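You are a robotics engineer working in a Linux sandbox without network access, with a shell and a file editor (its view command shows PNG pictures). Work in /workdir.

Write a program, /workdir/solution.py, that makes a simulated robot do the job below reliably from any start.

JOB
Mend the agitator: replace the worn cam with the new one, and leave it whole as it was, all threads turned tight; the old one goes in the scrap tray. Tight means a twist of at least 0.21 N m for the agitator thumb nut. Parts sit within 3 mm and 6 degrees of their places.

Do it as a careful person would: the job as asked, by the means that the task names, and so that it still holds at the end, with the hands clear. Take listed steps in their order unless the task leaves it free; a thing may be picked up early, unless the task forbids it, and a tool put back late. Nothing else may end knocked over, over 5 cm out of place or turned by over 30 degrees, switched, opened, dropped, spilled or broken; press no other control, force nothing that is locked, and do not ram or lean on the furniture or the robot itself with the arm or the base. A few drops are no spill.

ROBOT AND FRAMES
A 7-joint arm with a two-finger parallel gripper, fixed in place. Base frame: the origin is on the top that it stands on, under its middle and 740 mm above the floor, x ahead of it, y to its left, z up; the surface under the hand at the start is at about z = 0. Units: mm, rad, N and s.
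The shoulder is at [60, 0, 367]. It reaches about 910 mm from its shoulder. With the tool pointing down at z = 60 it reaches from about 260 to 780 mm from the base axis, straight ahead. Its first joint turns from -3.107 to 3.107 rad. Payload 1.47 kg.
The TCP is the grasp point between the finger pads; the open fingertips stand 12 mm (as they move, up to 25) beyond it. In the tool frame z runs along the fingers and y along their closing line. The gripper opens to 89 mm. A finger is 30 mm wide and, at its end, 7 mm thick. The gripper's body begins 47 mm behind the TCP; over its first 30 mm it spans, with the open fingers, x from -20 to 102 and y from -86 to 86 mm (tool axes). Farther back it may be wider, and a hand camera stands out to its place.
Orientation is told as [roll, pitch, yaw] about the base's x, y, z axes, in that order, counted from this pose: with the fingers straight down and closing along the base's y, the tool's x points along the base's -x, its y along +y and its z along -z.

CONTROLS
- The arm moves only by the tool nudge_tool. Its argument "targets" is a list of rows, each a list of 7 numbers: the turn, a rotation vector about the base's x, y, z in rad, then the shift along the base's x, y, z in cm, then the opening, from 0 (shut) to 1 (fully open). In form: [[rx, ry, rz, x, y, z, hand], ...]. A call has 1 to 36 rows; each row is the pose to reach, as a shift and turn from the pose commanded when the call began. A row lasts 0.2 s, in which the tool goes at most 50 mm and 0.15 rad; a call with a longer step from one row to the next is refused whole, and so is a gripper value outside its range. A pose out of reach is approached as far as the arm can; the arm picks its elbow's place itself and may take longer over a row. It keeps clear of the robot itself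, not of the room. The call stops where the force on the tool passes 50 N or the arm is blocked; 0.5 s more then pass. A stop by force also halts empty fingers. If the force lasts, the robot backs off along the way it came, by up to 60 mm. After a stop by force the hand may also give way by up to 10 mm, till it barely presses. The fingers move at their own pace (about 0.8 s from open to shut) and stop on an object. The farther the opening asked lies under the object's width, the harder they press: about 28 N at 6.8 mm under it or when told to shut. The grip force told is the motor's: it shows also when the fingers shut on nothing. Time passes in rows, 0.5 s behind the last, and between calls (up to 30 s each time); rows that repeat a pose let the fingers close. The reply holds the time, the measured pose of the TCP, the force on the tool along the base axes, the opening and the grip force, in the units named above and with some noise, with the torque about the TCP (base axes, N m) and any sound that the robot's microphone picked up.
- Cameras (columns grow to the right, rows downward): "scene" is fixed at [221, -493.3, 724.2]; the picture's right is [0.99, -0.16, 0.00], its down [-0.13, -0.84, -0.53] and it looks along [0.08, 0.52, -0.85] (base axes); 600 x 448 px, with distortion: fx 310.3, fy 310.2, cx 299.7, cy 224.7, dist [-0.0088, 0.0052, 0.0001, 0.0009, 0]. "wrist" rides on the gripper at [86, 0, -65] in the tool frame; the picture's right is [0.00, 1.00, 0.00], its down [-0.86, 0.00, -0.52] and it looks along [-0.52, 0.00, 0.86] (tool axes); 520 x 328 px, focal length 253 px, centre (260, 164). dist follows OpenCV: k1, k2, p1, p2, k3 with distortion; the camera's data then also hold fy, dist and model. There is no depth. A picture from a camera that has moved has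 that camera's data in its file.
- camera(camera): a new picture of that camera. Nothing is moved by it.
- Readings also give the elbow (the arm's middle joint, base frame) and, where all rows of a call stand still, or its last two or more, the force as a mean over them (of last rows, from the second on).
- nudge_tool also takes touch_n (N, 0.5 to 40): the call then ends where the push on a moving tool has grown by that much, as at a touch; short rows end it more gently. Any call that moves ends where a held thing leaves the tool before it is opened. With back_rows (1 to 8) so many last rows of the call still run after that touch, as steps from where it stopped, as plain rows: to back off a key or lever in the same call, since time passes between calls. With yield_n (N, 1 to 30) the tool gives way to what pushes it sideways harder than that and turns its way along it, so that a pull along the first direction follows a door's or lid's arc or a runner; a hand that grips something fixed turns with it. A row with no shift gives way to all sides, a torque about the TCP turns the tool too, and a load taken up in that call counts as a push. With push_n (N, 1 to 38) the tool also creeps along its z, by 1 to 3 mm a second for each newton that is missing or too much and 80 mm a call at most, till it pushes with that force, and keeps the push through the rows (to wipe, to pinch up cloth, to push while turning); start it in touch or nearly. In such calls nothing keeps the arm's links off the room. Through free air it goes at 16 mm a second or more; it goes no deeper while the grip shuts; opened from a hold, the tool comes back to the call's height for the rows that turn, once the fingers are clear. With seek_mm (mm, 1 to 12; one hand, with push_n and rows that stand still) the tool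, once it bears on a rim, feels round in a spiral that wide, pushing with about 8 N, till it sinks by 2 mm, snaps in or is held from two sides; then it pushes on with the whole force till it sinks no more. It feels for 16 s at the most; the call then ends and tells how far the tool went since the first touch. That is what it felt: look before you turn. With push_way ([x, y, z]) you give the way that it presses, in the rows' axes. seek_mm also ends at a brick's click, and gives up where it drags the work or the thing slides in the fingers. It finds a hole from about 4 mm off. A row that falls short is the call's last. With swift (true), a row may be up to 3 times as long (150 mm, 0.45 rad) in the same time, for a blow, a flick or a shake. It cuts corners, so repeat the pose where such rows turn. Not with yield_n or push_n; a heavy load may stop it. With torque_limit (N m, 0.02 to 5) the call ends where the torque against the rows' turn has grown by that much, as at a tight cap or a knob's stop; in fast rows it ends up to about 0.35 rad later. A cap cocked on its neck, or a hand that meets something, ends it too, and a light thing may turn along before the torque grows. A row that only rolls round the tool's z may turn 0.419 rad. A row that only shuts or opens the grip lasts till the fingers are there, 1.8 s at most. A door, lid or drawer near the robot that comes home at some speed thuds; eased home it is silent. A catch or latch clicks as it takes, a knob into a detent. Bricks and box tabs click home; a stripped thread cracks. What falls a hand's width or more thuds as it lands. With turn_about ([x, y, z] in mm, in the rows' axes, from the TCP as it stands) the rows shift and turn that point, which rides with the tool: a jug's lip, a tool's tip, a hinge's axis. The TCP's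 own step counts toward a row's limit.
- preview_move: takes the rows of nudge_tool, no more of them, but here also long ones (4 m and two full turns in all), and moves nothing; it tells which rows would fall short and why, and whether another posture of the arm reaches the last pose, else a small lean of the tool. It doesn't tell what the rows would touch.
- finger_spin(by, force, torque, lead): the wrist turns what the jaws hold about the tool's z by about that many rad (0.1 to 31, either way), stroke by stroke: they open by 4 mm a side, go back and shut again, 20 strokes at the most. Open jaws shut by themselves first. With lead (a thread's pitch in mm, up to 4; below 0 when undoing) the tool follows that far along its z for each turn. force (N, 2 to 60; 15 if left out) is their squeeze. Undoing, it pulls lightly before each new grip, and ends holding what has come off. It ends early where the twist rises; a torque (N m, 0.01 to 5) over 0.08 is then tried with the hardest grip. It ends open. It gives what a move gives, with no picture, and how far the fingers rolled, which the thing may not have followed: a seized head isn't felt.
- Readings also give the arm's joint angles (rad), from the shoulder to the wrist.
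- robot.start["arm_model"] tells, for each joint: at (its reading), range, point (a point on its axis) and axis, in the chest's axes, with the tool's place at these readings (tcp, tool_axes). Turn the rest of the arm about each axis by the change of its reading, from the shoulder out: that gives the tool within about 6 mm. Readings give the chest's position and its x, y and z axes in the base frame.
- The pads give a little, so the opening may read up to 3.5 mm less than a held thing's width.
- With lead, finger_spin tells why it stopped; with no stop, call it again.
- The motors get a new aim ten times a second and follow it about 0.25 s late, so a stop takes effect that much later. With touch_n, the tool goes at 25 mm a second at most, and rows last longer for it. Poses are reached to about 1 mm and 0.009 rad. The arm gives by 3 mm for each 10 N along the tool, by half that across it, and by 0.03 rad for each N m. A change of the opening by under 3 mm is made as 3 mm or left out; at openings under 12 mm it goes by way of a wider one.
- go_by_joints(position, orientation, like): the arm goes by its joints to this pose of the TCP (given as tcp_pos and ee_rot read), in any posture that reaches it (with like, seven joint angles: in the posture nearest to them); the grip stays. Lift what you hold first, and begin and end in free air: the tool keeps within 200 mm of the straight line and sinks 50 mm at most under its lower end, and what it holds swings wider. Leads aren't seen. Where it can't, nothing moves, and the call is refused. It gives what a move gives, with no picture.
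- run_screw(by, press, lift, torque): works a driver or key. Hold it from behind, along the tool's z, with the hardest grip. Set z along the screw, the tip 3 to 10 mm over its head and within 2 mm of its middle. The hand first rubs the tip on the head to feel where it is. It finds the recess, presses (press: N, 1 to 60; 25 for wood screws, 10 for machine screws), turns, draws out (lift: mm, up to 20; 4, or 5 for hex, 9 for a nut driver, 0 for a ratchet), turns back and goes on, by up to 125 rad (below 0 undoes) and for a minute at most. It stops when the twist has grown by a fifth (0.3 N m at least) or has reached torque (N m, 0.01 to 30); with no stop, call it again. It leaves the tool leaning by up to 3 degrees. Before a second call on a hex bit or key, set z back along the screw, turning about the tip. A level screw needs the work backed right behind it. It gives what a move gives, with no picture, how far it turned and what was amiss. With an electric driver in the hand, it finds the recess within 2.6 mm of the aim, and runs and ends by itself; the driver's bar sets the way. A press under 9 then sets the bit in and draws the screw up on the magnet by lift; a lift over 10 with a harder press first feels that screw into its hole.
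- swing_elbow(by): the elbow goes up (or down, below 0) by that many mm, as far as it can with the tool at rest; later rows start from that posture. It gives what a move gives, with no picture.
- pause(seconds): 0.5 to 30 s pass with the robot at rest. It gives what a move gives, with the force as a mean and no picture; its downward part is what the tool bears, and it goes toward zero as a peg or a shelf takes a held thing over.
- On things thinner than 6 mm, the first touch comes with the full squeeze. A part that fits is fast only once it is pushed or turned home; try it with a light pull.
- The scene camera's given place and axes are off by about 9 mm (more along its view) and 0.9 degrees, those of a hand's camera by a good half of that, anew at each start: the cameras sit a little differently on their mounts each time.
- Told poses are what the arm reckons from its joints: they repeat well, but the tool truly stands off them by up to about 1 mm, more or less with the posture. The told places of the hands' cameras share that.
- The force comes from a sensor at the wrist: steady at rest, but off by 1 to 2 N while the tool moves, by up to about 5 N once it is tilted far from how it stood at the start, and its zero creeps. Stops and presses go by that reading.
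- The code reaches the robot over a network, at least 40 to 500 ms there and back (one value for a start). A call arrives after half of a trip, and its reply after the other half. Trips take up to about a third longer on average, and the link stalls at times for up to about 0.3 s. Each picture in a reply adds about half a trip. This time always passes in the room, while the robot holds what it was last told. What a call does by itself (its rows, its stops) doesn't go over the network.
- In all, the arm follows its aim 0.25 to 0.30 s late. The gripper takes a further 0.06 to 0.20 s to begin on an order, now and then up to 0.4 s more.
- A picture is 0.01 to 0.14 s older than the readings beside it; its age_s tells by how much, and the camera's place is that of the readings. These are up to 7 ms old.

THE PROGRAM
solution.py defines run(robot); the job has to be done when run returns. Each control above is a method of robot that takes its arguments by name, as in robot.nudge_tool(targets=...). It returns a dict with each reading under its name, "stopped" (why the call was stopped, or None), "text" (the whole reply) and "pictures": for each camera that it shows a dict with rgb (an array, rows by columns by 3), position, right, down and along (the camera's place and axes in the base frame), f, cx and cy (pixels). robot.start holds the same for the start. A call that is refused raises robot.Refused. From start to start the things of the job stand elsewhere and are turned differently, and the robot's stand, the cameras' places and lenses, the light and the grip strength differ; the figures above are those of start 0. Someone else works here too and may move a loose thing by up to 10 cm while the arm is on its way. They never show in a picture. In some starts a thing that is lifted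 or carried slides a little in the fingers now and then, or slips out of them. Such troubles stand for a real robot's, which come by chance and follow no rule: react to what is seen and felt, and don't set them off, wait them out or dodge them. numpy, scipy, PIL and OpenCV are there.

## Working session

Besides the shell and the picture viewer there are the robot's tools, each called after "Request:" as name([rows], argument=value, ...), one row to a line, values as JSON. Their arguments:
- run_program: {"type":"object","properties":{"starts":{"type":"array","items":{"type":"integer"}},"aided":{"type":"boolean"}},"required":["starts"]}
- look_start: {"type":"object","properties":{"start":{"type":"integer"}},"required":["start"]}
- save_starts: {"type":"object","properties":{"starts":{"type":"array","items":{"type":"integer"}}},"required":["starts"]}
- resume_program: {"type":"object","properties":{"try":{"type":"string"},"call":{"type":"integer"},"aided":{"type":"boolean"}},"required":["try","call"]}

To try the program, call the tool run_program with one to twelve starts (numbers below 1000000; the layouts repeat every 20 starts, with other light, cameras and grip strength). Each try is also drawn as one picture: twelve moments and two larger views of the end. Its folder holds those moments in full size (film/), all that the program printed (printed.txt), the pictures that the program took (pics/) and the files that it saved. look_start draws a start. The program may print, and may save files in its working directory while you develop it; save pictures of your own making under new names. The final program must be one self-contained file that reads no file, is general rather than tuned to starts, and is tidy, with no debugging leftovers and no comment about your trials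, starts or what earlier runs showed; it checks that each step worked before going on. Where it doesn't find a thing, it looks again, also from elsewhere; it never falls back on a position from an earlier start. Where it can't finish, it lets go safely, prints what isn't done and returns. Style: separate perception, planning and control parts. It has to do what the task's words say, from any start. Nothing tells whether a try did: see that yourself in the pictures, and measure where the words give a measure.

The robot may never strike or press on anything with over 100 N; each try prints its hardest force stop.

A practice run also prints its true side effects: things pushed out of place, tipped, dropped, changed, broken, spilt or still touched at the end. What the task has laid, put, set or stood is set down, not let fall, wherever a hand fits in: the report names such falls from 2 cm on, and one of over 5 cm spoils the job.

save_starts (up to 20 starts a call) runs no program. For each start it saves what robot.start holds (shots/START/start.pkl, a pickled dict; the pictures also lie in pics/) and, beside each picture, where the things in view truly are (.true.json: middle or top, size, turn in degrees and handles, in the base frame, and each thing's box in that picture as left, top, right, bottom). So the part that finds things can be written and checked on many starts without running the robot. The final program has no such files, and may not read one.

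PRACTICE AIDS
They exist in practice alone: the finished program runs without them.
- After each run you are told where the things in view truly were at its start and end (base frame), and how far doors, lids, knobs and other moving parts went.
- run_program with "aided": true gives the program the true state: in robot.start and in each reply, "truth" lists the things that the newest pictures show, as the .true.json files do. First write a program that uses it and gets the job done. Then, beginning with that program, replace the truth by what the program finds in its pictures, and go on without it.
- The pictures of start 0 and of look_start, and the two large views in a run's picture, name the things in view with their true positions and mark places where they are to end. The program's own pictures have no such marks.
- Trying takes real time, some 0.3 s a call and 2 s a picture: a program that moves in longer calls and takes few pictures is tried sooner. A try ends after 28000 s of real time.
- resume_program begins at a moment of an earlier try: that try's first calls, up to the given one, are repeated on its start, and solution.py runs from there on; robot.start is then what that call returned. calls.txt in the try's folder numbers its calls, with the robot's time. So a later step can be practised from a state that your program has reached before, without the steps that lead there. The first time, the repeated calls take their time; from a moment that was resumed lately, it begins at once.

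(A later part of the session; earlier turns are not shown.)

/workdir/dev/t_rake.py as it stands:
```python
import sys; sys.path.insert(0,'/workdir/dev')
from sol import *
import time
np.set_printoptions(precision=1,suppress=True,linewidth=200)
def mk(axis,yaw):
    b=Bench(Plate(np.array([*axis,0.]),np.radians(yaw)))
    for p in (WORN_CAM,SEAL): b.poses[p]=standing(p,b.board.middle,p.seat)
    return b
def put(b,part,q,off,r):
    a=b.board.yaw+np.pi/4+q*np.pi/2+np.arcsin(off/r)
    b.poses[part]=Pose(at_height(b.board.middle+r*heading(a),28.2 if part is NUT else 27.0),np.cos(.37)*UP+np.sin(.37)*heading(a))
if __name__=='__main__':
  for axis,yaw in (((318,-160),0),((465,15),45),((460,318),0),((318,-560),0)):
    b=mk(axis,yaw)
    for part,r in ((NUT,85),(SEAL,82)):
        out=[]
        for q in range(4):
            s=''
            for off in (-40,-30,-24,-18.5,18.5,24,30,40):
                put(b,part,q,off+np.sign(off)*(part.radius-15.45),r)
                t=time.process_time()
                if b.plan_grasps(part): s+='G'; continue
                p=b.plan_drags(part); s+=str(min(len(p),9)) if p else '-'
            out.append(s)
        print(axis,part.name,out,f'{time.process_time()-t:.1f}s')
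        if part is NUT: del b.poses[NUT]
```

```bash
cd /workdir && cat src/f_job.py
```

```text
# ======================================================================================
# Control: handling parts
# ======================================================================================

SQUEEZE = 12.0                # the opening asked lies this far under a part's width
ATTEMPTS = 6


class Handler:
    """Looks for parts, takes them, carries them and sets them down."""

    def __init__(self, robot):
        self.robot = robot
        self.arm = Arm(robot)
        self.mount, self.gains = np.zeros(6), np.ones(3)
        self.bench = None
        self.held = None          # the part in the fingers
        self.grip = None          # its pose in the tool frame
        self.grip_yaws = {}       # the yaw at which each part was let go
        self.lost = {}            # where each part that is missing was last
        self.cup_sure = True      # whether it is known which end of the cup is its top

    @property
    def axis(self):
        return self.bench.board.middle

    @property
    def held_pose(self):
        return self.grip.out_of(self.arm.position, self.arm.axes)

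    # ---- moving ----

    def route(self, position, axes, extra=0.0):
        """Poses from over the aim to over a goal, high enough to pass everything between them."""
        arm, bench = self.arm, self.bench
        way = [(arm.aim, arm.aim_axes)] + arm.path(position, axes, 20.0)
        hand = np.vstack([hand_points(FULL_OPENING), hand_points(20.0)]
                         + ([outline(self.held, self.grip)] if self.held else []))
        height = 0.0
        for _ in range(2):
            height = max(height, bench.travel_height(way, hand, self.held) + extra)
            way = [(bench.waypoint(at_height(point, max(point[2], height)), turned), turned) for point, turned in way]
        return way

    def fly(self, position, axes, extra=0.0):
        """Go up, and across to over a pose."""
        arm = self.arm
        first, *_, last = self.route(position, axes, extra)
        if np.linalg.norm(first[0] - arm.aim) > 4:
            arm.move(*first)
        arm.move(*last)
        if gap(arm.position, last[0]) > 20:
            raise Trouble("a place is out of the arm's reach")

    def travel(self, position, axes):
        """Go to a pose over everything that is in the way."""
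        arm = self.arm
        if gap(arm.aim, position) > 10 or np.linalg.norm(turn_vector(axes @ arm.aim_axes.T)) > 0.1:
            self.fly(position, axes)
        arm.move(position, axes)

    def tidy_elbow(self, goal):
        """Before going to a goal, bring back an elbow that has drifted; that is done high up in free air."""
        arm = self.arm
        if arm.drift > (0.45 if gap(arm.aim, goal) > 160 and not self.held else 0.95):
            place = SHOULDER + heading(bearing(arm.aim)) * max(gap(arm.aim, SHOULDER), SWING_RADIUS)
            place[2] = self.bench.stack_top(self.held) + 100.0 + (self.held.height if self.held else 0.0)
            self.fly(place, tool_axes(easy_yaw(place)), 60.0)
            if arm.drift > 0.25:
                arm.straighten()

    def approach(self, plans, purpose):
        """Go to over one of the best plans that has a free way which the robot says it can follow."""
        arm = self.arm
        if plans:
            self.tidy_elbow(plans[0].position)
        for rank in np.unique(1.4 ** np.arange(17) // 1).astype(int):
            for plan in plans[rank - 1:rank]:
                route = self.route(plan.over, plan.axes)
                if (self.bench.way_is_free(route[-1][0], plan, self.held)
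                        and arm.can_reach(route[::5] + route[-1:] + [(plan.position, plan.axes)])):
                    arm.opening = arm.opening if self.held else plan.opening
                    self.travel(plan.over, plan.axes)
                    return plan
        raise NoWay(f"the arm finds no way to {purpose}")

    # ---- looking ----

    def look(self):
        arm = self.arm
        arm.bob()
        shot = self.robot.camera(camera="wrist")["pictures"]["wrist"]
        picture = Picture(shot, self.mount, self.gains, self.bench and self.axis)
        for shape in finger_boxes(arm.width) + ([outline(self.held, self.grip)] if self.held else []):
            picture.hide(arm.position + shape @ arm.axes.T)
        return picture

    def look_at(self, place, distance, yaw=None):
        yaw = easy_yaw(place) if yaw is None else yaw
        self.approach(self.bench.plan_views(place, distance, yaw, self.held), "look at a place")
        return self.look()

    def views_of(self, place, distance):
        """Pictures of a place from three sides, as far as the arm can bring it into view."""
        side = np.sign(self.arm.roll) or 1.0
        pictures = []
        for roll in (2.0, 0.0, -2.0):
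            with suppress(NoWay):
                pictures.append(self.look_at(place, distance, easy_yaw(place) + side * roll))
        return pictures

    def survey(self):
        """Find the agitator, calibrate the hand camera on it and map the table around it."""
        views, self.mount, axis = self.find_agitator()
        self.gains = white_gains(views, axis)
        for view in views:
            view.remount(self.mount)
            view.rebalance(self.gains)
        self.bench = bench = Bench(Plate(axis, board_yaw(views, axis)))
        trays = sorted(filter(None, map(find_tray, views)), key=lambda tray: not tray[1])
        bench.tray = trays[0][0] if trays else None
        bench.set_table(bare_top(views, axis, bench.cells))
        for part in (WORN_CAM, SEAL, NUT, CUP):
            bench.poses[part] = standing(part, axis, part.seat)
        for place in likely_places(views, NEW_CAM, bench.surface())[:1]:
            bench.poses[NEW_CAM] = standing(NEW_CAM, place, 0.0)

    def find_agitator(self):
        """Views of the agitator, the hand camera's mount and the agitator's axis."""
        arm = self.arm
        pictures = [Picture(shot) for shot in self.robot.start["pictures"].values()]
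        for way in sorted((-1.3, -0.65, 0.0, 0.65, 1.3, 0.0), key=lambda way: abs(way - bearing(arm.position))):
            guess = spot_agitator(pictures)
            arm.move(at_height(arm.aim, max(arm.aim[2], 400.0)))
            if guess is not None:
                views = self.circle_around(guess)
                found = calibrate(views, guess)
                if found:
                    return views, *found
            position = at_height(SHOULDER + 370 * heading(way), 460.0)
            arm.move(at_height(arm.aim, 420.0))
            arm.move(position, tool_axes(easy_yaw(position), 0.45))
            pictures = [self.look(), Picture(self.robot.camera(camera="scene")["pictures"]["scene"])]
        raise Trouble("the agitator was not found")

    def circle_around(self, place):
        """Pictures all round from high over a place, then from close over the cup."""
        arm = self.arm
        side = np.sign(arm.roll) or 1.0
        views = []
        for roll, aside, height in ((2.2, 0, 420), (0.75, 0, 420), (-0.75, 0, 420), (-2.2, 0, 420),
                                    (-1.8, 0, 295), (1.8, 0, 295), (0, -35, 295), (0, 35, 295)):
            axes = tool_axes(easy_yaw(place) + side * roll)
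            arm.move(within_reach(at_height(place, height) + aside * axes[:, 1], axes), axes)
            if roll == 0.75 and arm.drift > 0.4:
                arm.straighten()
            views.append(self.look())
        return views

    def locate_tray(self):
        """Look at the tray till all of it is seen; if it is not where it was, look around for it."""
        bench = self.bench
        lookouts = bench.lookouts(self.axis)
        while lookouts:
            for _ in range(3 if bench.tray else 0):
                found = find_tray(self.look_at(bench.tray.middle, 400.0))
                if not found:
                    break
                bench.tray, whole = found
                if whole:
                    return
            for bench.tray, whole in filter(None, map(find_tray, self.views_of(lookouts.pop(0), 480.0))):
                if whole:
                    return
        raise Trouble("the scrap tray was not found")

    def locate(self, part):
        """Make sure where a loose part is: look where it was last, then all around. Give pictures of it."""
        pose = self.bench.poses.get(part)
        pictures = []
        if pose is not None and pose.upright:
            picture = self.look_at(pose.middle, 175.0 + part.height / 2, self.grip_yaws.get(part))
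            pictures = [picture] * self.see_standing(picture, part, 50.0)
        elif pose is not None:
            pictures = self.inspect(part, pose.middle, pose.axis)
        pictures = pictures or self.search(part)
        if part is CUP and not self.cup_sure and self.bench.poses[CUP].upright:
            self.check_cup_way_up()
        return pictures

    def see_standing(self, picture, part, reach):
        """Whether a part stands within reach of where it should; its place is noted."""
        seen = find_standing(picture, part, self.bench.poses[part], reach)
        if seen is not None:
            self.bench.poses[part] = seen
        return seen is not None

    def lose(self, part):
        if part in self.bench.poses:
            self.lost[part] = self.bench.poses.pop(part).middle

    def search(self, part):
        """Look over the table for a missing part, and closely at whatever may be it."""
        bench, tried = self.bench, []
        self.lose(part)
        last = self.lost.get(part, self.axis + STUD_TOP * UP)
        pictures = self.inspect(part, last, UP) if last[2] < AUGER_FOOT else []
        if pictures:
            return pictures
        others = [pose.middle for other, pose in bench.poses.items() if not bench.on_shaft(other)]
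        for lookout in bench.lookouts(last):
            views = self.views_of(lookout, 480.0)
            places = [place for place in likely_places(views, part, bench.surface())
                      if sum(gap(place, old) < 15 for old in tried + 2 * others) < 2]
            for place in places[:3]:
                score, pose = find_anyhow(views, part, place)
                pictures = self.inspect(part, pose.middle, UP) if score > 0.33 else []
                if pictures:
                    return pictures
                tried.append(place)
        raise Trouble(f"the {part.name} was not found")

    def inspect(self, part, place, likely_axis):
        """Find how a part lies near a place; give the pictures that show it, if it is there."""
        pictures = self.views_of(place, 170.0 + part.height)
        score, pose = find_anyhow(pictures, part, place)
        if score < 0.53 or not self.bench.can_rest(part, pose) or is_look_alike(pictures, part, pose, score):
            return []
        if (part.flat and pose.axis[2] < 0) or (part is CUP and pose.axis @ likely_axis < 0):
            pose.axis = -pose.axis
        self.cup_sure &= part is not CUP
        self.bench.poses[part] = pose
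        self.lost.pop(part, None)
        return pictures

    def feel_cup_floor(self):
        """Put the shut fingers into the standing cup; tell whether they meet its floor where it should be."""
        arm, middle = self.arm, self.bench.poses[CUP].middle
        rim = middle[2] + CUP.height / 2 + tip_reach(0.0)
        plans = [Plan(0.0, at_height(middle, rim + 6), tool_axes(yaw), 20.0, 20.0) for yaw in yaws_at(middle, arm.yaw)]
        plan = self.approach(self.bench.ranked(plans, CUP), "reach into the softener cup")
        arm.jaws(0.0)
        arm.settle(plan.position, plan.axes, 0.6)
        arm.lower(rim - CUP_DEPTH - 7, 1.5)
        return abs(arm.position[2] - (rim - CUP_DEPTH)) < 4.0

    def check_cup_way_up(self):
        """Both ends of the cup look alike, but its floor is nearer to its top."""
        pose = self.bench.poses[CUP]
        if in_reach(pose.middle + 150 * UP, tool_axes(easy_yaw(pose.middle))):
            pose.axis = UP if self.feel_cup_floor() else -UP
            self.cup_sure = True
            self.arm.rise(CUP_DEPTH + 25)

    def check_grip(self, picture):
        """Measure anew how the held part sits in the fingers; tell whether its top is seen there."""
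        arm, seen = self.arm, None
        if -0.3 < upright_lean(self.grip) < 0.75:
            seen = find_in_hand(picture, self.held, self.held_pose, arm.axes[:, 1])
        if seen is not None and np.abs(outline(self.held, seen) - outline(self.held, self.held_pose)).max() > 0.6:
            self.grip = seen.into(arm.position, arm.axes)
        return seen is not None

    # ---- taking and letting go ----

    def reach_round(self, part, plan):
        """From over a part, lower the open fingers round it; tell whether they got there."""
        arm = self.arm
        position = grasp_position(part, self.bench.poses[part], plan.axes)
        arm.settle(at_height(position, arm.aim[2] - 5), plan.axes, 0.5)
        above = arm.aim
        if arm.lower(position[2], 2.5) and arm.position[2] > position[2] + part.depth / 3:
            arm.move(above, step=20.0)
            return False
        return True

    def close_on(self, part):
        arm, pose = self.arm, self.bench.poses[part]
        expected = grip_width(part, pose, arm.axes)
        askew = np.ptp(outline(part, pose) @ arm.axes[:, 1])
        if not expected - 5.0 < arm.jaws(expected - SQUEEZE) < askew + 3.5:
            self.lose(part)
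            raise Trouble(f"the fingers missed the {part.name}")
        self.note_grip(part, pose)

    def note_grip(self, part, pose):
        """Note how a part sits in the fingers while it still rests at the height of pose."""
        arm = self.arm
        grip = gripped(pose, arm.position, arm.axes)
        if pose.upright:
            picture = self.look()
            seen = find_standing(picture, part, grip.out_of(arm.position, arm.axes), 4.0)
            if seen is not None:
                grip = fit_pose([picture], part, seen, 2.0, 0.1, 0.001).into(arm.position, arm.axes)
        self.held, self.grip, arm.load = part, grip, arm.width

    def draw_up(self):
        """Lift the held part slowly off the table, or till it is clear of the shaft."""
        pose = self.held_pose
        clear = self.bench.stack_top(self.held) + 20 if gap(pose.middle, self.axis) < AUGER_RADIUS else 0.0
        self.arm.rise(max(clear - lowest(self.held, pose), 20.0), 8.0)

    def let_go(self, floor):
        """Open the fingers and lift them off a part that rests at a height."""
        arm, part = self.arm, self.held
        pose = self.bench.poses[part] = settled(part, self.held_pose, floor)
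        self.grip_yaws[part], self.held = arm.yaw, None
        arm.jaws(arm.width + 12)
        arm.rise(outline(part, pose)[:, 2].max() + 45.0 - arm.position[2], 15.0)

    def drag_out(self, part):
        """Press on a part that the jaws cannot get round, and drag it to where there is more room."""
        arm, pose = self.arm, self.bench.poses[part]
< truncated lines 314-325 >
..., part, least_lean=LEANS[0]):
        """Take a loose part, however it lies. A last look from just over it shows that it is still there."""
        bench, blocked = self.bench, []
        for _ in range(ATTEMPTS):
            pictures = self.locate(part)
            plans = [plan for plan in bench.plan_grasps(part, self.grip_yaws.get(part), least_lean)
                     if all(np.linalg.norm(plan.axes - axes) > 0.5 for axes in blocked)]
            try:
                plan = self.approach(plans, f"take the {part.name}")
            except NoWay:
                self.drag_out(part)
                blocked.clear()
                continue
            if bench.poses[part].upright:
                pictures.append(self.look())
                if not self.see_standing(pictures[-1], part, 3.0):
                    self.lose(part)
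                    continue
                bench.poses[part] = fit_pose(pictures, part, bench.poses[part], 3.0, 1.0, 0.001)
            if self.reach_round(part, plan):
                self.close_on(part)
                self.draw_up()
                return
            blocked.append(plan.axes)
        raise Trouble(f"the {part.name} could not be picked up")

    def set_down(self, spots, leeway=8.0):
        """Lower the held part on to one of the spots; tell whether it came to bear there and was let go."""
        arm, part = self.arm, self.held
        self.approach(self.bench.plan_puts(part, self.grip, arm.width, spots), f"set the {part.name} down")
        self.check_grip(self.look())
        floor = spots[0][1][2]
        z = arm.position[2] + floor - lowest(part, self.held_pose)
        if not (arm.lower(z + 6, 5.0, 4.0) or arm.lower(z - leeway)) or arm.position[2] > z + leeway:
            arm.rise(40.0)
            return False
        self.let_go(floor)
        return True

    def park(self):
        """Set the held part down on a free piece of the table, and see that it is there."""
        part, blocked = self.held, []
        while not self.set_down(self.bench.parking_spots(part, blocked), 8.0 + 3 * len(blocked)):
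            blocked.append(self.held_pose.middle)
            if len(blocked) == ATTEMPTS:
                raise Trouble(f"there is no room to set the {part.name} down")
        if self.bench.poses[part].upright and not self.see_standing(self.look(), part, 25.0):
            self.locate(part)

    def fetch(self, part):
        """Take a part squarely from above; one that lies, or is far off, is first stood up nearby."""
        for _ in range(ATTEMPTS):
            self.pick_up(part)
            if self.bench.poses[part].upright and abs(upright_lean(self.grip)) < 0.05:
                return
            self.park()
        raise Trouble(f"the {part.name} cannot be taken squarely")

    def clear_hand(self):
        """After a mishap: set down what is still held, and bring the empty hand up."""
        arm = self.arm
        arm.load = None
        arm.wait(2.0)
        arm.relax()
        if self.held and arm.width < arm.opening + 3.0:
            self.bench.poses[self.held] = self.held_pose
            self.lose(self.held)
            self.held = None
        if self.held:
            arm.load = arm.width
            self.draw_up()
            self.park()
        elif arm.opening > 0:
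            arm.jaws(arm.width + 12)
        arm.rise(50.0)


# ======================================================================================
# Control: the job
# ======================================================================================

STROKE = 6 * KNURL
TIGHT = 0.21                  # N m


class Mender(Handler):
    """The steps of the repair. Each can be begun again after a mishap, with an empty hand."""

    def __init__(self, robot):
        super().__init__(robot)
        self.fitted = {WORN_CAM, SEAL, NUT, CUP}
        self.flats = None         # a yaw at which the jaws sit squarely on the knurled parts
        self.home_yaws = {}       # the yaw at which each part came off
        self.dogs = 0.0           # the direction of the worn cam's dogs

    def persist(self, step):
        """Do a step; after a mishap empty the hand, find what is missing and begin it again."""
        for attempt in range(ATTEMPTS):
            try:
                if attempt:
                    self.clear_hand()
                    for part in list(self.lost):
                        self.locate(part)
                step()
                return
            except (Trouble, self.robot.Refused) as mishap:
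                last = mishap
        raise Trouble(str(last))

    def see_dogs(self):
        """The direction of the held cam's dogs."""
        picture = self.look()
        self.check_grip(picture)
        return dog_turn(picture, self.held_pose)

    # ---- taking apart ----

    def reach_fitted(self, part, axes):
        plan = grasp_plan(part, self.bench.poses[part], axes, 24.0)
        self.tidy_elbow(plan.position)
        self.arm.opening = plan.opening
        self.travel(plan.over, axes)
        if not self.reach_round(part, plan):
            raise Trouble(f"something is in the way of the {part.name}")

    def lift_off(self, part, lean=0.0):
        """Draw a part up off the shaft."""
        if part is NUT:
            self.unscrew_nut()
        else:
            self.reach_fitted(part, tool_axes(yaws_at(self.axis, self.flats)[0], lean))
            self.close_on(part)
        self.fitted.remove(part)
        self.home_yaws[part] = self.arm.yaw
        self.draw_up()

    def remove(self, part):
        """Take a part off the agitator and stand it on the table."""
        if part in self.fitted:
            self.lift_off(part)
        elif self.bench.on_shaft(part):
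            self.pick_up(part)
        if self.held:
            self.park()

    def feel_flats(self):
        """Find a yaw at which the jaws close farthest on the nut."""
        arm = self.arm
        yaws, widths = arm.yaw + KNURL * np.arange(3) / 3, []
        for yaw in yaws:
            arm.move(arm.aim, tool_axes(yaw))
            widths.append(arm.jaws(NUT.width - SQUEEZE))
            arm.jaws(NUT.width + 12)
        wave = np.sum((widths - np.mean(widths)) * np.exp(2j * np.pi * yaws / KNURL))
        return np.angle(-wave) * KNURL / (2 * np.pi)

    def regrip_nut(self, rise, yaw):
        """Open the jaws, turn them to a yaw and grip the nut as if it stood that far over its seat."""
        arm, axes = self.arm, tool_axes(yaw)
        if arm.opening < NUT.width:
            arm.jaws(NUT.width + 12)
        arm.settle(grasp_position(NUT, standing(NUT, self.axis, NUT.seat + rise), axes), axes, 0.6)
        if abs(arm.jaws(NUT.width - SQUEEZE) - NUT.width) > 3.0:
            raise Trouble("the fingers missed the thumb nut")

    def holds_fast(self):
        """Pull lightly on what the fingers grip; if it holds, come back down."""
        arm = self.arm
        before = arm.position[2]
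        arm.bob(3.0, still=2)
        if arm.position[2] - before > 1.3:
            return False
        arm.bob(-3.0)
        return True

    def unscrew_nut(self):
        """Turn the nut back, stroke by stroke, till it follows a light pull."""
        arm = self.arm
        self.reach_fitted(NUT, tool_axes(easy_yaw(self.axis) - STROKE / 2))
        flats = self.feel_flats()
        self.flats = flats if self.flats is None else self.flats
        pose = self.bench.poses[NUT]
        for _ in range(20):
            self.regrip_nut(lowest(NUT, pose) - NUT.seat, yaws_at(self.axis, flats)[0] - STROKE / 2)
            grip = gripped(pose, arm.position, arm.axes)
            if arm.screw(STROKE, self.axis, 0.14):
                raise Trouble("the thumb nut does not turn")
            if not self.holds_fast():
                self.note_grip(NUT, grip.out_of(arm.position, arm.axes))
                return
            pose.middle[2] = min(pose.middle[2] + PITCH * STROKE / (2 * np.pi), STUD_TOP + NUT.height / 2)
        raise Trouble("the thumb nut does not come off")

    def scrap_worn_cam(self):
        """Draw the worn cam off the shaft and lay it in the tray."""
        bench = self.bench
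        self.locate_tray()
        for _ in range(ATTEMPTS):
            if WORN_CAM in self.fitted:
                self.lift_off(WORN_CAM, bench.lean_for_tray())
                self.dogs = self.see_dogs()
            elif not self.held:
                self.pick_up(WORN_CAM, bench.lean_for_tray() or LEANS[0])
            laid = self.set_down(bench.tray_spots()) and self.locate(WORN_CAM)
            self.locate_tray()
            if laid and bench.in_tray(WORN_CAM):
                return
        raise Trouble("the worn cam could not be laid in the tray")

    # ---- putting together ----

    def hold_over_shaft(self, yaw):
        """Bring the held part upright to just over the shaft; give the TCP's height at which it can sink no more."""
        arm, part = self.arm, self.held
        foot = self.bench.stack_top(part) + 3
        axes = tool_axes(yaw, upright_lean(self.grip))
        self.tidy_elbow(self.axis)
        self.travel(standing(part, self.axis, foot + 20).middle - axes @ self.grip.middle, axes)
        if not self.check_grip(self.look()):
            raise Trouble(f"the {part.name} has shifted in the fingers")
        axes = tool_axes(yaw, upright_lean(self.grip))
        position = standing(part, self.axis, foot).middle - axes @ self.grip.middle
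        arm.settle(position, axes, 0.3)
        return max(position[2] - foot + part.seat, max(part.seat, AUGER_TOP) + tip_reach(arm.width))

    def work_down(self, seated):
        """Lower the held part along the shaft, feeling for the way where it catches.

        The rubber seal springs out of the jaws if it is pressed on the cam, so it stops just short.
        """
        arm = self.arm
        goal, force = (seated + 2.5, 3.0) if self.held is SEAL else (seated - 3.0, 7.0)
        for _ in range(4):
            if arm.lower(goal, 1.0, force) and arm.position[2] > seated + 3.5:
                arm.push(force, 4, seek_mm=4.0)
                arm.relax()
            if arm.position[2] <= seated + 3.5:
                return
        raise Trouble(f"the {self.held.name} does not go down to its seat")

    def see_seated(self, part):
        """Make sure by a picture that a part sits on its seat."""
        self.bench.poses[part] = seat = standing(part, self.axis, part.seat)
        seen = find_standing(self.look(), part, seat, 6.0)
        if seen is None or gap(seen.middle, seat.middle) > 2.0:
            pictures = self.inspect(part, seat.middle, UP)
            seen = self.bench.poses[part]
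            if not (pictures and seen.upright and np.linalg.norm(seen.middle - seat.middle) < 2.5):
                raise Trouble(f"the {part.name} is not on its seat")

    def slide_on(self, part):
        """Fetch a part and slide it down over the shaft to its seat, turned as it was before."""
        arm = self.arm
        self.fetch(part)
        if part is NEW_CAM:
            self.home_yaws[part] = yaws_at(self.axis, arm.yaw + self.dogs - self.see_dogs(), np.pi / 2)[0]
        self.work_down(self.hold_over_shaft(self.home_yaws[part]))
        self.let_go(part.seat)
        self.see_seated(part)

    def start_nut(self, yaw):
        """Set the nut on the stud and turn it till it withstands a light pull."""
        arm = self.arm
        self.fetch(NUT)
        for _ in range(3):
            seated = self.hold_over_shaft(yaw)
            arm.lower(seated + 3, 0.7, 2.5)
            arm.bob(-0.8)
            arm.screw(-STROKE, self.held_pose.middle, 0.14)
            if self.holds_fast():
                self.held, arm.load = None, None
                self.fitted.add(NUT)
                self.bench.poses[NUT] = standing(NUT, self.axis, NUT.seat)
                return
        raise Trouble("the thumb nut does not catch the thread")

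    def tighten(self):
        """Turn on in small steps; tell whether the twist has stayed well over what is asked."""
        arm = self.arm
        twists = [0.0]
        for _ in range(24):
            arm.screw(-0.03, self.axis, 0.015)
            twists.append(arm.reading["moment"][2])
            if min(twists[-2:]) > 1.5 * TIGHT and twists[-1] > 1.9 * TIGHT:
                return True
        return np.convolve(twists, np.ones(3) / 3).max() > 1.4 * TIGHT

    def screw_nut(self):
        """Run the nut down, stroke by stroke, and tighten it."""
        arm = self.arm
        flats = easy_yaw(self.axis) + STROKE / 2
        if NUT in self.fitted:
            self.reach_fitted(NUT, tool_axes(flats))
            flats = self.feel_flats()
        else:
            self.start_nut(flats)
        for _ in range(20):
            self.regrip_nut(0.8, yaws_at(self.axis, flats)[0] + STROKE / 2)
            if arm.screw(-STROKE, self.axis, 0.105, torque_limit=0.18) and self.tighten():
                break
            flats = arm.yaw
        else:
            raise Trouble("the thumb nut does not come tight")
        arm.jaws(NUT.width + 20)
        arm.rise(35.0)
        self.see_seated(NUT)

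    def snap_cup(self):
        """Set the cup on, and press on its floor with the shut fingers till it snaps home."""
        arm = self.arm
        arm.heard = ""
        self.slide_on(CUP)
        if not self.feel_cup_floor():
            self.cup_sure = False
            raise Trouble("the fingers do not meet the softener cup's floor")
        for force in (15.0, 23.0, 31.0, 38.0):
            if "snap" not in arm.heard:
                arm.push(force, 7)
        for _ in range(4):
            if "snap" not in arm.heard and arm.reading["force"][2] < 43.0:
                arm.bob(-1.0, still=2)
        arm.relax()
        arm.rise(CUP_DEPTH + 30, 10.0)
        arm.jaws(FULL_OPENING)
        if "snap" not in arm.heard.split("pop")[-1]:
            raise Trouble("the softener cup did not snap home")
        self.see_seated(CUP)
        arm.rise(50.0)


def run(robot):
    mender = Mender(robot)
    steps = [("find the agitator", mender.survey),
             ("take off the softener cup", lambda: mender.remove(CUP)),
             ("take off the thumb nut", lambda: mender.remove(NUT)),
             ("take off the seal", lambda: mender.remove(SEAL)),
             ("put the worn cam in the scrap tray", mender.scrap_worn_cam),
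             ("fit the new cam", lambda: mender.slide_on(NEW_CAM)),
             ("put the seal back", lambda: mender.slide_on(SEAL)),
             ("tighten the thumb nut", mender.screw_nut),
             ("press the softener cup home", mender.snap_cup)]
    for index, (_, step) in enumerate(steps):
        try:
            mender.persist(step)
        except Trouble as trouble:
            with suppress(Trouble, robot.Refused):
                mender.clear_hand()
            print(f"Stopped: {trouble}. Not done: {'; '.join(name for name, _ in steps[index:])}.")
            return
    print("The agitator is mended.")
```

```bash
cd /workdir && cat src/d_plan.py; sed -n 308,328p src/f_job.py
```

```text
# ======================================================================================
# Planning
# ======================================================================================

CELL = 5.0
TALL = 270.0                  # taken for whatever is neither bare table nor a known thing
SILL_FOOT, SILL_DEPTH = 200.0, 50.0   # from this height on, things may stand out this far from a wall
STAND_TOP = 100.0             # of the robot's own stand
TOUCHING = 100.0              # the cost from which the hand may touch something
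GRAZING = 240.0               # the cost up to which it only grazes it
PUT_MARGIN = 4.0              # a part's setting down is planned this far over its spot
DRAG = 36.0                   # the length of a stroke that drags a part out
LEANS = np.arange(-6, 10) / 10
HAND_LENGTH = 247.0           # from the wrist to the TCP
CAMERA_IN_TOOL = np.array([87.0, 0.0, -65.0])
CLEAR_SIGHT = unit(np.array([-0.33, 0.0, 1.0]))   # a ray of the hand camera that passes the fingers
FINGERTIPS = box((-15, 15), (-7, 7), (0, 0), 3.5) + [0.0, 0.0, tip_reach(0.0)]
HAND_BODY = np.vstack([box((-45, 45), (-55, 55), (-380, -77), 28),
                       box((-22, 60), (-55, 55), (-77, -47), 25),
                       box((-80, -45), (-25, 25), (-140, -85), 20),
                       box((60, 104), (-22, 22), (-95, -47), 12)])


@dataclass
class Plan:
    """A pose of the tool, the opening needed there, from how far over it the fingers come, and where they go on."""
    cost: float
    position: np.ndarray
    axes: np.ndarray
    opening: float
    rise: float = 0.0
    stroke: np.ndarray = None

    @property
    def over(self):
        return self.position + self.rise * UP


@cache
def hand_points(opening):
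    """Points that fill the hand, in the tool frame."""
    return np.vstack(finger_boxes(opening) + [HAND_BODY])


def in_reach(position, axes):
    """Whether the arm reaches a tool pose without being stretched or folded up."""
    flange = position - HAND_LENGTH * axes[:, 2] - SHOULDER
    wrist = flange - 76.0 * unit(flange - (flange @ axes[:, 2]) * axes[:, 2])
    return np.linalg.norm(wrist) < 640.0 and min(np.hypot(*flange[:2]), gap(position, SHOULDER) + 80) > 245.0


def cramp(plan):
    """The cost of a pose for which the arm has to fold up."""
    return max(0.0, 300.0 - gap(plan.position - HAND_LENGTH * plan.axes[:, 2], SHOULDER)) / 30


def within_reach(position, axes):
    """The nearest position, toward or away from the robot, that is in reach."""
    away = heading(bearing(position)) * (5.0 if gap(position, SHOULDER) < 450 else -5.0)
    tries = (position + k * away for k in range(120))
    return next((point for point in tries if in_reach(point, axes)), position)


def yaws_at(place, phase=None, period=KNURL, play=2.2):
    """The yaws in step with phase that turn the wrist by play at most from its middle, the easiest first."""
    easy = easy_yaw(place)
    first = 0.0 if phase is None else wrap(phase - easy, period)
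    rolls = [first + k * period for k in range(-12, 13) if abs(first + k * period) <= play]
    return [easy + roll for roll in sorted(rolls or [first], key=abs)]


def by_its_ends(pose, axes):
    return abs(pose.axis @ axes[:, 1]) > 0.9


def grip_width(part, pose, axes):
    return part.height if by_its_ends(pose, axes) else part.width


def grasp_position(part, pose, axes):
    """The TCP at which the pads hold a part near its top and the fingertips keep off what it rests on."""
    pad = min(part.depth / 2, 14.0)
    middle = pose.middle
    if pose.tilt < 2.0 and not by_its_ends(pose, axes):
        middle = middle + (part.height / 2 - part.depth + pad) * pose.axis
    floor = max(lowest(part, pose), AUGER_TOP if middle[2] > AUGER_TOP else 0.0) + 1.5
    corner = middle[2] - 15.0 * abs(axes[2, 0]) - pad * abs(axes[2, 2])
    return middle + UP * max(0.0, floor - corner) - axes[:, 2] * (tip_reach(grip_width(part, pose, axes)) - pad)


def grasp_plan(part, pose, axes, spare):
    position = grasp_position(part, pose, axes)
    return Plan(0.0, position, axes, min(grip_width(part, pose, axes) + spare, FULL_OPENING),
                outline(part, pose)[:, 2].max() + 38.0 - position[2])


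def gripped(pose, position, axes):
    """A part's pose in the tool frame once the jaws have centred and squared it."""
    grip = pose.into(position, axes)
    kept = np.array([0.0, 1.0, 0.0] if by_its_ends(pose, axes) else [1.0, 0.0, 1.0])
    return Pose(grip.middle * [1, 0, 1], unit(grip.axis * kept))


def upright_lean(grip):
    """The lean of the tool at which a held part stands upright."""
    return np.arctan2(grip.axis[0], -grip.axis[2])


def resting_tilt(part, tilt):
    """The tilt into which a part settles when it is let go: on its foot, its side or its top."""
    topple = np.arctan2(part.foot_radius, part.height / 2)
    return 0.0 if tilt < topple else np.pi if tilt > np.pi - topple else np.pi / 2


def settled(part, pose, floor):
    """How a part comes to rest that is let go in a pose."""
    tilt = resting_tilt(part, pose.tilt) % (np.pi if part.flat else np.inf)
    axis = np.cos(tilt) * UP + np.sin(tilt) * heading(direction(pose.axis))
    return Pose(pose.middle + UP * (floor - lowest(part, Pose(pose.middle, axis))), axis)


def release_cost(part, grip, lean):
    """How bad it is to let a part go at a lean of the tool: on its foot is best, then on its side."""
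    tilt = np.arccos(np.clip(grip.axis[0] * np.sin(lean) - grip.axis[2] * np.cos(lean), -1, 1))
    rest = resting_tilt(part, tilt)
    unsure = resting_tilt(part, tilt - 0.25) != resting_tilt(part, tilt + 0.25)
    wrong = 0.0 if part.flat and rest == np.pi else rest * (0.5 if part is WORN_CAM else 14.0)
    return wrong + 12.0 * abs(tilt - rest) + 30.0 * unsure + abs(lean)


class Bench:
    """What is known of the table and the things on it."""

    def __init__(self, board):
        self.board = board
        self.tray = None
        self.poses = {}
        self.corner = board.middle[:2] - 750.0
        steps = np.arange(301) * CELL
        x, y = np.meshgrid(self.corner[0] + steps, self.corner[1] + steps, indexing="ij")
        self.cells = np.stack([x, y, np.zeros_like(x)], -1)
        self.stand = (np.abs(x) < 140) & (y > -133) & (y < 219)
        self.table = np.ones(x.shape, bool)
        self.walls = np.array([[-np.inf, -np.inf], [np.inf, np.inf]])
        self.to_brink = np.full(x.shape, np.inf)   # how far each cell lies inside the table's open edge

    def set_table(self, bare):
        """The table is what was seen bare, with the low things that stood on it then.

        A wall is taken to stand at each of its edges but the long one on the robot's side.
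        """
        table = bare | self.board.covers(self.cells, BOARD_HALF + 25)
        table |= ndimage.binary_dilation(self.stand, iterations=12) & (self.cells[..., 0] > 0)
        if self.tray:
            table |= self.tray.covers(self.cells, TRAY_HALF + 25)
        labels, _ = ndimage.label(~table)
        self.table = table | (np.bincount(labels.ravel())[labels] * CELL ** 2 < 100.0 ** 2)
        self.walls = np.percentile(self.board.local(self.cells[bare]), [0.7, 99.3], axis=0)
        across = np.argmin(self.walls[1] - self.walls[0])
        brink = int(self.board.local(SHOULDER)[across] > 0), across
        self.to_brink = (self.walls[brink] - self.board.local(self.cells)[..., across]) * np.sign(self.walls[brink])
        self.walls[brink] *= np.inf

    def distances(self, place):
        return np.linalg.norm(self.cells[..., :2] - place[:2], axis=-1)

    def lookup(self, grid, points):
        index = np.clip(np.round((points[..., :2] - self.corner) / CELL).astype(int), 0, len(grid) - 1)
        return grid[index[..., 0], index[..., 1]]

    def on_shaft(self, part):
        middle = self.poses[part].middle
        return gap(middle, self.board.middle) < AUGER_RADIUS + part.radius and middle[2] > AUGER_FOOT

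    def in_tray(self, part):
        pose = self.poses[part]
        return self.tray.covers(outline(part, pose), TRAY_HALF + 2).all() and lowest(part, pose) < TRAY_FLOOR + 6

    def ground(self):
        """The height of what a loose part would lie on, for each cell."""
        radius = self.distances(self.board.middle)
        on_fin = np.abs(np.diff(np.abs(self.board.local(self.cells))))[..., 0] < CELL
        heights = np.where(self.board.covers(self.cells, BOARD_HALF), BOARD_TOP, STAND_TOP * self.stand)
        skirt = np.interp(radius, [AUGER_RADIUS, SKIRT_RADIUS], [36.0, SKIRT_EDGE], AUGER_TOP, 0.0)
        fins = np.interp(radius, [AUGER_RADIUS, SKIRT_RADIUS], [68.0, 34.0], 0.0, 0.0) * on_fin
        heights = np.maximum.reduce([heights, skirt, fins])
        if self.tray:
            heights[self.tray.covers(self.cells, TRAY_HALF + 2)] = TRAY_RIM + PUT_MARGIN
            heights[self.tray.covers(self.cells, TRAY_HALF - 4)] = TRAY_FLOOR
        return heights

    def heights(self, without=None):
        """The height of what stands on each cell; round the part left out, the air past the open edge is free."""
        known = self.table | self.stand
        if without in self.poses:
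            known |= (self.to_brink < 10) & (self.distances(self.poses[without].middle) < 120)
        heights = np.where(known, self.ground(), TALL)
        heights[self.distances(SHOULDER) < 85] = SHOULDER[2]
        heights[self.distances(self.board.middle) < CELL] = STUD_TOP
        for part, pose in self.poses.items():
            if part is not without:
                rims = outline(part, pose)
                near = self.distances(pose.middle) < max(gap(point, pose.middle) for point in rims) + 2
                heights[near] = np.maximum(heights[near], rims[:, 2].max())
        return heights

    def can_rest(self, part, pose):
        """Whether a part in a pose neither floats nor is sunk in the table."""
        under = self.distances(pose.middle) < np.hypot(part.radius, part.height / 2) + CELL
        return -4.0 < lowest(part, pose) < self.heights(part)[under].max() + 10.0

    def surface(self):
        """Points on the table and on the known things."""
        return (self.cells + self.heights()[..., None] * UP)[self.table & ~self.stand]

    def crowding(self, without):
        """A function that tells how near the hand comes to things at a position of a plan; 0 is roomy."""
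        heights = self.heights(without)
        grown = [(ndimage.maximum_filter(heights, cells), weight)
                 for cells, weight in ((1, TOUCHING), (3, TOUCHING), (7, 3.0), (13, 1.0))]

        def cost(plan, position):
            points = position + hand_points(plan.opening) @ plan.axes.T
            local = self.board.local(points)
            to_wall = np.minimum(local - self.walls[0], self.walls[1] - local).min(axis=1)
            if np.any(to_wall < 10.0 + SILL_DEPTH * (points[:, 2] > SILL_FOOT)):
                return np.inf
            depths = [(np.maximum(self.lookup(grid, points) - points[:, 2], 0), weight) for grid, weight in grown]
            return sum(weight * (1 + np.sqrt(depth.mean())) for depth, weight in depths if depth.any())
        return cost

    def ranked(self, plans, without, most=TOUCHING):
        """The plans that are in reach and not too crowded, with their crowding added; the best first."""
        crowding = self.crowding(without)
        plans = [(plan, crowding(plan, plan.position)) for plan in plans
                 if in_reach(plan.position, plan.axes) and in_reach(plan.over + 10 * UP, plan.axes)]
        plans = [replace(plan, cost=plan.cost + cost + cramp(plan)) for plan, cost in plans
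                 if cost < most and crowding(plan, plan.over) < TOUCHING]
        return sorted(plans, key=lambda plan: plan.cost)

    def way_is_free(self, start, plan, held):
        """Whether the hand touches nothing on the straight way from start to over a plan's position."""
        crowding = self.crowding(held)
        return all(crowding(plan, point) < TOUCHING for point in np.linspace(start, plan.over, 20))

    def waypoint(self, position, axes):
        """The nearest position in reach at which the hand can turn without meeting a wall."""
        local = self.board.local(position)
        inward = np.clip(local, self.walls[0] + 175.0, self.walls[1] - 175.0) - local
        return within_reach(position + turn(self.board.yaw * UP) @ at_height(inward, 0), axes)

    def travel_height(self, way, hand, held):
        """The TCP's height at which points of the hand pass over everything, along a way of tool poses."""
        heights = np.where(self.stand, STAND_TOP, np.maximum(self.heights(held), CUP.height))
        heights = ndimage.maximum_filter(heights, 11)
        return 20.0 + max((self.lookup(heights, position + hand @ axes.T) - hand @ axes[2]).max()
                          for position, axes in way)

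    def stack_top(self, without):
        """The height of the stud, or of the parts on it."""
        return max([STUD_TOP] + [pose.middle[2] + part.height / 2 for part, pose in self.poses.items()
                                 if part is not without and self.on_shaft(part)])

    def parking_spots(self, part, avoid=()):
        """Free places on the table for a part, as (cost, place), the best first."""
        heights = self.heights(part)
        room = ndimage.distance_transform_edt(heights == 0) * CELL
        headroom = ndimage.distance_transform_edt(heights < 70) * CELL
        reach = self.distances(SHOULDER)
        cost = (self.distances(self.board.middle) + 3 * np.maximum(0, 75 - room) + 2 * np.maximum(0, 150 - headroom)
                + np.maximum(0, np.abs(reach - 470) - 110) + 0.7 * np.maximum(0, 330 - self.to_brink)) / 100
        cost[(room < part.radius + 22) | (reach < 290) | (reach > 665)] = np.inf
        for place in avoid:
            cost[self.distances(place) < 70] = np.inf
        return spread_out(self.cells.reshape(-1, 3), cost.ravel(), 45.0, 12)

    def tray_spots(self):
        """Places in the tray, as (cost, place); its middle is best."""
        middle = at_height(self.tray.middle, TRAY_FLOOR)
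        return [(np.linalg.norm(offset / [44, 26, 1]), middle + turn(self.tray.yaw * UP) @ offset)
                for offset in box((-44, 44), (-26, 26), (0, 0), 15)]

    def lookouts(self, first):
        """Places from over which the table is searched, beginning with one of them."""
        around = [place for place in self.board.middle + ring(380.0, 0.0, 7) if self.lookup(self.table, place)]
        return [at_height(first, 0)] + sorted([self.board.middle] + around, key=lambda place: gap(place, first))

    def plan_views(self, place, distance, yaw, held):
        """Plans to see a place from about a distance, at about a yaw."""
        plans = []
        for other in yaws_at(place, yaw, KNURL / 2, 2.4):
            for lean in (0.0, -0.3, 0.3, 0.6, 0.9):
                axes = tool_axes(other, lean)
                for farther in (0.0, 50.0, 110.0, 190.0):
                    position = place - axes @ (CAMERA_IN_TOOL + (distance + farther) * CLEAR_SIGHT)
                    hidden = behind_auger(self.board.middle, position + axes @ CAMERA_IN_TOOL, place, 20.0)
                    cost = abs(wrap(other - yaw)) + 3 * abs(lean) + farther / 70 + 6 * hidden
                    plans.append(Plan(cost, position, axes, FULL_OPENING))
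        return self.ranked(plans, held)

    def plan_puts(self, part, grip, width, spots):
        """Plans to set a held part down on one of the spots, as nearly on its foot as may be."""
        leans = np.r_[LEANS, np.clip(upright_lean(grip), LEANS[0], LEANS[-1])]
        leans = sorted(leans, key=lambda lean: release_cost(part, grip, lean))[:6] + [0.0]
        plans = []
        for cost, place in spots:
            for yaw in yaws_at(place, period=KNURL / 2, play=2.0):
                for lean in leans:
                    axes = tool_axes(yaw, lean)
                    hanging = grip.out_of(np.zeros(3), axes)
                    effort = cost + release_cost(part, grip, lean) + 0.3 * abs(yaw - easy_yaw(place))
                    position = place - at_height(hanging.middle, lowest(part, hanging))
                    plans.append(Plan(effort, position + PUT_MARGIN * UP, axes, min(width + 12, FULL_OPENING), 40.0))
        return self.ranked(plans, part)

    def plan_grasps(self, part, phase=None, least_lean=LEANS[0]):
        """Plans to take a part: with the tool upright if it stands, else so that it can be stood up."""
        pose = self.poses[part]
        if abs(pose.axis[2]) > 0.99:
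            yaws = yaws_at(pose.middle, phase)
        else:
            yaws = yaws_at(pose.middle, direction(pose.axis), KNURL / 2, 2.7)
        slope = turn_between(UP, pose.axis if 0.15 < pose.tilt < 0.6 else UP)
        crowding = self.crowding(part)
        plans = []
        for yaw in yaws:
            for lean in LEANS[LEANS >= least_lean]:
                axes = slope @ tool_axes(yaw, lean)
                closed = grasp_plan(part, pose, axes, 0.0)
                grip = gripped(pose, closed.position, axes)
                askew = np.arccos(min(grip.axis @ (pose.axis @ axes), 1.0))
                if askew > 0.45 or crowding(closed, closed.position) > GRAZING:
                    continue
                cost = (min(release_cost(part, grip, later) for later in LEANS[1:-1]) + 20 * askew + 2 * abs(lean)
                        + 8 * (pose.upright and lean != 0) + 0.3 * abs(yaw - easy_yaw(pose.middle)))
                for spare in (26.0, 10.0):
                    plans.append(replace(grasp_plan(part, pose, axes, spare), cost=cost - spare / 10))
        return self.ranked(plans, part, GRAZING)

    def ways_out(self, part):
        """The level directions in which a cornered or far-off part gains most room, the best first."""
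        heights = np.where(self.table, self.heights(part), TALL).clip(max=100.0)
        tightness = ndimage.gaussian_filter(heights, 25.0 / CELL) + np.abs(self.distances(SHOULDER) - 470) / 20
        ways = ring(1.0, 0.0, 24)
        return ways[np.argsort(self.lookup(tightness, self.poses[part].middle + DRAG * ways))[:5]]

    def plan_drags(self, part):
        """Plans to set the shut fingertips on a part and drag it out, with the hand leaning about that way."""
        pose = self.poses[part]
        top = at_height(pose.middle, outline(part, pose)[:, 2].max())
        aheads = (-3.0, 5.0) if abs(pose.axis[2]) > 0.5 else (-3.0, 5.0, 12.0)
        plans = []
        for (rank, way), veer, lean in product(enumerate(self.ways_out(part)), (0.0, -0.7, 0.7), LEANS[LEANS >= 0]):
            for yaw in yaws_at(top, direction(way), np.pi / 4, 2.7):
                axes = turn(lean * heading(direction(way) + veer + np.pi / 2)) @ tool_axes(yaw)
                tips = FINGERTIPS @ axes.T
                contact = tips[tips[:, 2] < tips[:, 2].min() + 6.0].mean(axis=0)
                for ahead in aheads:
                    position = top + ahead * way - at_height(contact, tips[:, 2].min())
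                    cost = rank / 2 + 2 * abs(veer) + 3 * lean + ahead / 2
                    plans.append(Plan(cost, position, axes, 0.0, 30.0, DRAG * way))
        crowding = self.crowding(part)
        return [plan for plan in self.ranked(plans, part, 2 * TOUCHING)
                if crowding(plan, plan.position + plan.stroke) < TOUCHING]

    def lean_for_tray(self):
        """The least lean of the tool at which it reaches well into the tray."""
        pose = standing(WORN_CAM, self.tray.middle - 15 * heading(bearing(self.tray.middle)), TRAY_FLOOR)
        for lean in LEANS[LEANS >= 0]:
            axes = tool_axes(easy_yaw(pose.middle), lean)
            if gap(pose.middle, SHOULDER) < 500 or in_reach(grasp_position(WORN_CAM, pose, axes) + 55 * UP, axes):
                break
        return lean


        arm.jaws(arm.width + 12)
        arm.rise(outline(part, pose)[:, 2].max() + 45.0 - arm.position[2], 15.0)

    def drag_out(self, part):
        """Press on a part that the jaws cannot get round, and drag it to where there is more room."""
        arm, pose = self.arm, self.bench.poses[part]
        plan = self.approach(self.bench.plan_drags(part), f"get at the {part.name}")
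        arm.jaws(0.0)
        arm.settle(plan.over - 10 * UP, plan.axes, 0.6)
        if arm.lower(plan.position[2] - 25.0):
            arm.push(8.0, 3, push_way=[0, 0, -1])
            arm.push(8.0, 36, plan.stroke, push_way=[0, 0, -1])
            arm.relax()
        arm.rise(part.height + 30.0)
        pose.middle += plan.stroke / 2
        self.lose(part)

    def pick_up(self, part, least_lean=LEANS[0]):
        """Take a loose part, however it lies. A last look from just over it shows that it is still there."""
        bench, blocked = self.bench, []
        for _ in range(ATTEMPTS):
```

```bash
cd /workdir && cat dev/t_rake2.py | head -40; ls runs | tail -12; cat dev/harness.py; cat dev/sum.sh dev/ev.sh
```

```text
from t_rake import *
import pickle
P={p.name:p for p in (CUP,NUT,SEAL,WORN_CAM,NEW_CAM)}
def load(run):
    d=pickle.load(open(f'/workdir/runs/{run}/bench.pkl','rb'))
    b=Bench(Plate(*d['board'])); b.table=d['table']; b.walls=d['walls']; b.tray=Plate(*d['tray']); b.poses={P[k]:Pose(*v) for k,v in d['poses'].items()}
    return b
def why(b,part,plan):
    h=b.heights(part); pts=plan.position+hand_points(0.0)@plan.axes.T; s=''
    for c in (1,3):
        d=b.lookup(ndimage.maximum_filter(h,c),pts)-pts[:,2]; k=d>0
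        if k.any(): s+=f' d{c}: n{k.sum()} max{d.max():.0f} toolz{hand_points(0.0)[k,2].min():.0f}..{hand_points(0.0)[k,2].max():.0f}'
    return s
if __name__=='__main__':
  b=mk((465,15),45)
  for part,r in ((NUT,85),(SEAL,82),(SEAL,74),(SEAL,68)):
    for off in (3,10):
        put(b,part,0,part.radius+off,r); b.poses[part].middle[2]+=0.42*max(82-r,0)
        ps=b.plan_drags(part); m=b.poses[part].middle
        hooks=[p for p in ps if (p.position+p.axes[:,2]*24-m)@unit(p.stroke)<-17]
        print(part.name,r,off,len(ps),len(hooks),f'best {ps[0].cost:.0f}' if ps else '', (f'hook {hooks[0].cost:.0f} lean {np.arccos(-hooks[0].axes[2,2]):.1f}'+why(b,part,hooks[0])) if hooks else '')
    if part is NUT: del b.poses[NUT]
042_start185
042_start188
042_start189
042_start191
042_start193
042_start194
042_start197
042_start198
043_start185
043_start186
043_start189
043_start197


# ---------------- development harness ----------------
import pickle as _pk, inspect as _ins, traceback as _tb, time as _time, re as _re
np.set_printoptions(precision=2,suppress=True,linewidth=220)
_LOG=open('log.txt','w'); _SHOTS=[]; _STATE={}
def _log(*a): print(*a,file=_LOG,flush=True)
_NAMES={'softener cup':'softener cup','thumb nut':'agitator thumb nut','seal':'agitator seal','worn cam':'worn cam','new cam':'new cam'}
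def _truth(part):
    for t in _STATE.get('truth') or []:
        if t['name']==_NAMES[part.name]: return t
def _where(): return '>'.join(f.function for f in reversed(_ins.stack(0)[2:12]) if f.function not in ('run','_run','<lambda>','send','<module>','w','_run_code','_run_module_as_main','<genexpr>','call','persist'))
class _Proxy:
    def __init__(s,r): s._r=r; s.start=r.start; s.Refused=r.Refused; s.n=0
    def __getattr__(s,name):
        def call(**kw):
            s.n+=1
            try: r=getattr(s._r,name)(**kw)
            except s._r.Refused as e: _log(f'#{s.n} REFUSED',name,_where(),e); raise
            if name=='camera':
                _STATE['truth']=r.get('truth'); m=_STATE['m']
                _SHOTS.append(dict(n=s.n,where=_where(),pic=r['pictures'][kw['camera']],truth=r.get('truth'),mount=m.mount,gains=m.gains,pos=m.arm.position,axes=m.arm.axes,width=m.arm.width,held=m.held and m.held.name,grip=m.held and (m.grip.middle,m.grip.axis)))
                _log(f'#{s.n} PIC {len(_SHOTS)-1}',_where())
            elif name=='preview_move': _log(f'#{s.n} PREVIEW',_where(),r['text'][:200])
            else:
                ex=[x for x in r['text'].split('\n') if not x.startswith(('time','tcp_pos','ee_rot','force','moment','grip_width','grasp_force','joint','elbow','chest','stopped in','mean force','stops so far'))]
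                q=r['joint angles']
                _log(f"#{s.n} t{r['time']} {_where()} p{r['tcp_pos']} y{r['ee_rot'][2]} F{r['force']} Mz{r['moment'][2]} w{r['grip_width']}/{r['grasp_force']} q3 {q[2]} q7 {q[6]}",('STOP '+r['stopped'][8:75]) if r['stopped'] else '',*ex)
            return r
        return call
def _fmt(x):
    if isinstance(x,Pose): return f'{x.middle} ax{x.axis}'
    if isinstance(x,Plate): return f'{x.middle[:2]} {np.degrees(x.yaw):.0f}'
    if isinstance(x,Plan): return f'Plan(c{x.cost:.1f} {x.position} {_fmt(x.axes)} o{x.opening:.0f})'
    if isinstance(x,Picture): return 'pic'
    if isinstance(x,(tuple,list)): return '('+', '.join(_fmt(y) for y in x[:4])+')'
    if isinstance(x,np.ndarray) and x.shape==(3,3): y,s=yaw_and_swing(x); return f'yaw{y:.2f} lean{np.arcsin(x[2,0]):.2f}'
    if isinstance(x,float): return f'{x:.3f}'
    return str(x)
def _wrapf(f):
    def w(*a,**k):
        t0=_time.process_time(); r=f(*a,**k); part=next((x for x in a if isinstance(x,Part)),None); t=part and _truth(part)
        _log('   =',f.__name__,part.name if part else '',_fmt(r),f"| TRUE {t['centre']} y{t['yaw']} t{t['tilt']}" if t else '',f'err {r.middle-t["centre"]}' if t and isinstance(r,Pose) else '',f'{_time.process_time()-t0:.1f}s',f"sc{_STATE['ss']:.2f}" if f.__name__=='find_standing' else '')
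        return r
    return w
for _n in 'spot_agitator calibrate board_yaw find_tray find_standing fit_pose find_in_hand dog_turn find_anyhow likely_places'.split():
    if _n in globals(): globals()[_n]=_wrapf(globals()[_n])
for _c,_ns in ((Bench,'lean_for_tray'),(Handler,'approach feel_cup_floor'),(Mender,'tighten holds_fast')):
    for _n in _ns.split():
        if hasattr(_c,_n): setattr(_c,_n,_wrapf(getattr(_c,_n)))
_ss=standing_scores
def standing_scores(*a):
    r=_ss(*a); _STATE['ss']=r.max(); return r
_init=Mender.__init__
def _i(s,r): _init(s,r); _STATE['m']=s
Mender.__init__=_i
def _ti(s,*a): Exception.__init__(s,*a); _log('!!! TROUBLE',type(s).__name__,*a,_where())
Trouble.__init__=_ti
_run=run
def run(robot):
    try: _run(_Proxy(robot))
    finally:
        for x in _SHOTS: x['pic']=dict(x['pic'],rgb=cv2.imencode('.png',x['pic']['rgb'])[1])
        _pk.dump(_SHOTS,open('shots.pkl','wb'))
        b=_STATE['m'].bench
        if b is not None: cv2.imwrite('map.png',np.clip(b.heights()**.5*15,0,255).astype(np.uint8).T[::-1])
        if b is not None: _pk.dump(dict(table=b.table,walls=b.walls,board=(b.board.middle,b.board.yaw),tray=b.tray and (b.tray.middle,b.tray.yaw),poses={p.name:(q.middle,q.axis) for p,q in b.poses.items()}),open('bench.pkl','wb'))
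#!/bin/sh
# condensed per-run events
cd /workdir; for d in runs/$1*; do echo "$d: $(grep -E 'TROUBLE|passed its limit|= find_(in_hand|standing) .* None|thud' $d/log.txt | sed -E 's/!!! TROUBLE Trouble //; s/^#([0-9]+) t([0-9]+).*(thud|passed its limit at [0-9]+).*/#\1 \3/; s/ +/ /g; s/ [0-9.]+s.*//; s/>(approach|travel|move).*//' | cut -c1-90 | tr '\n' ';')"; done
for d in runs/$1*; do echo -n "${d##*t}:$(grep -o 'q3 [-0-9.]*' $d/log.txt | awk '{a=$2<0?-$2:$2; if(a>m)m=a} END{print m}')/$(grep -c straighten $d/log.txt)/$(grep -c 'fall short\|out of reach\|REFUSED' $d/log.txt) "; done; echo
#!/bin/sh
# usage: ev.sh run pattern count : condensed events after first match
grep -E '^   =|!!!|STOP|REFUSED|fall short|out of reach' /workdir/runs/$1/log.txt | grep -v -E "= fit_pose|o89\)|likely_pl" | sed -E 's/ +/ /g; s/STOP in row ([0-9]+): the force on the tool changed.*/TOUCH\1/; s/ err \[[^]]*\]//; s/ [0-9.]+s( |$)/ /; s/>_gsend//; s/ q7 [-0-9.]+//' | cut -c1-${4:-170} | grep -A$3 -m1 -E "$2"
```

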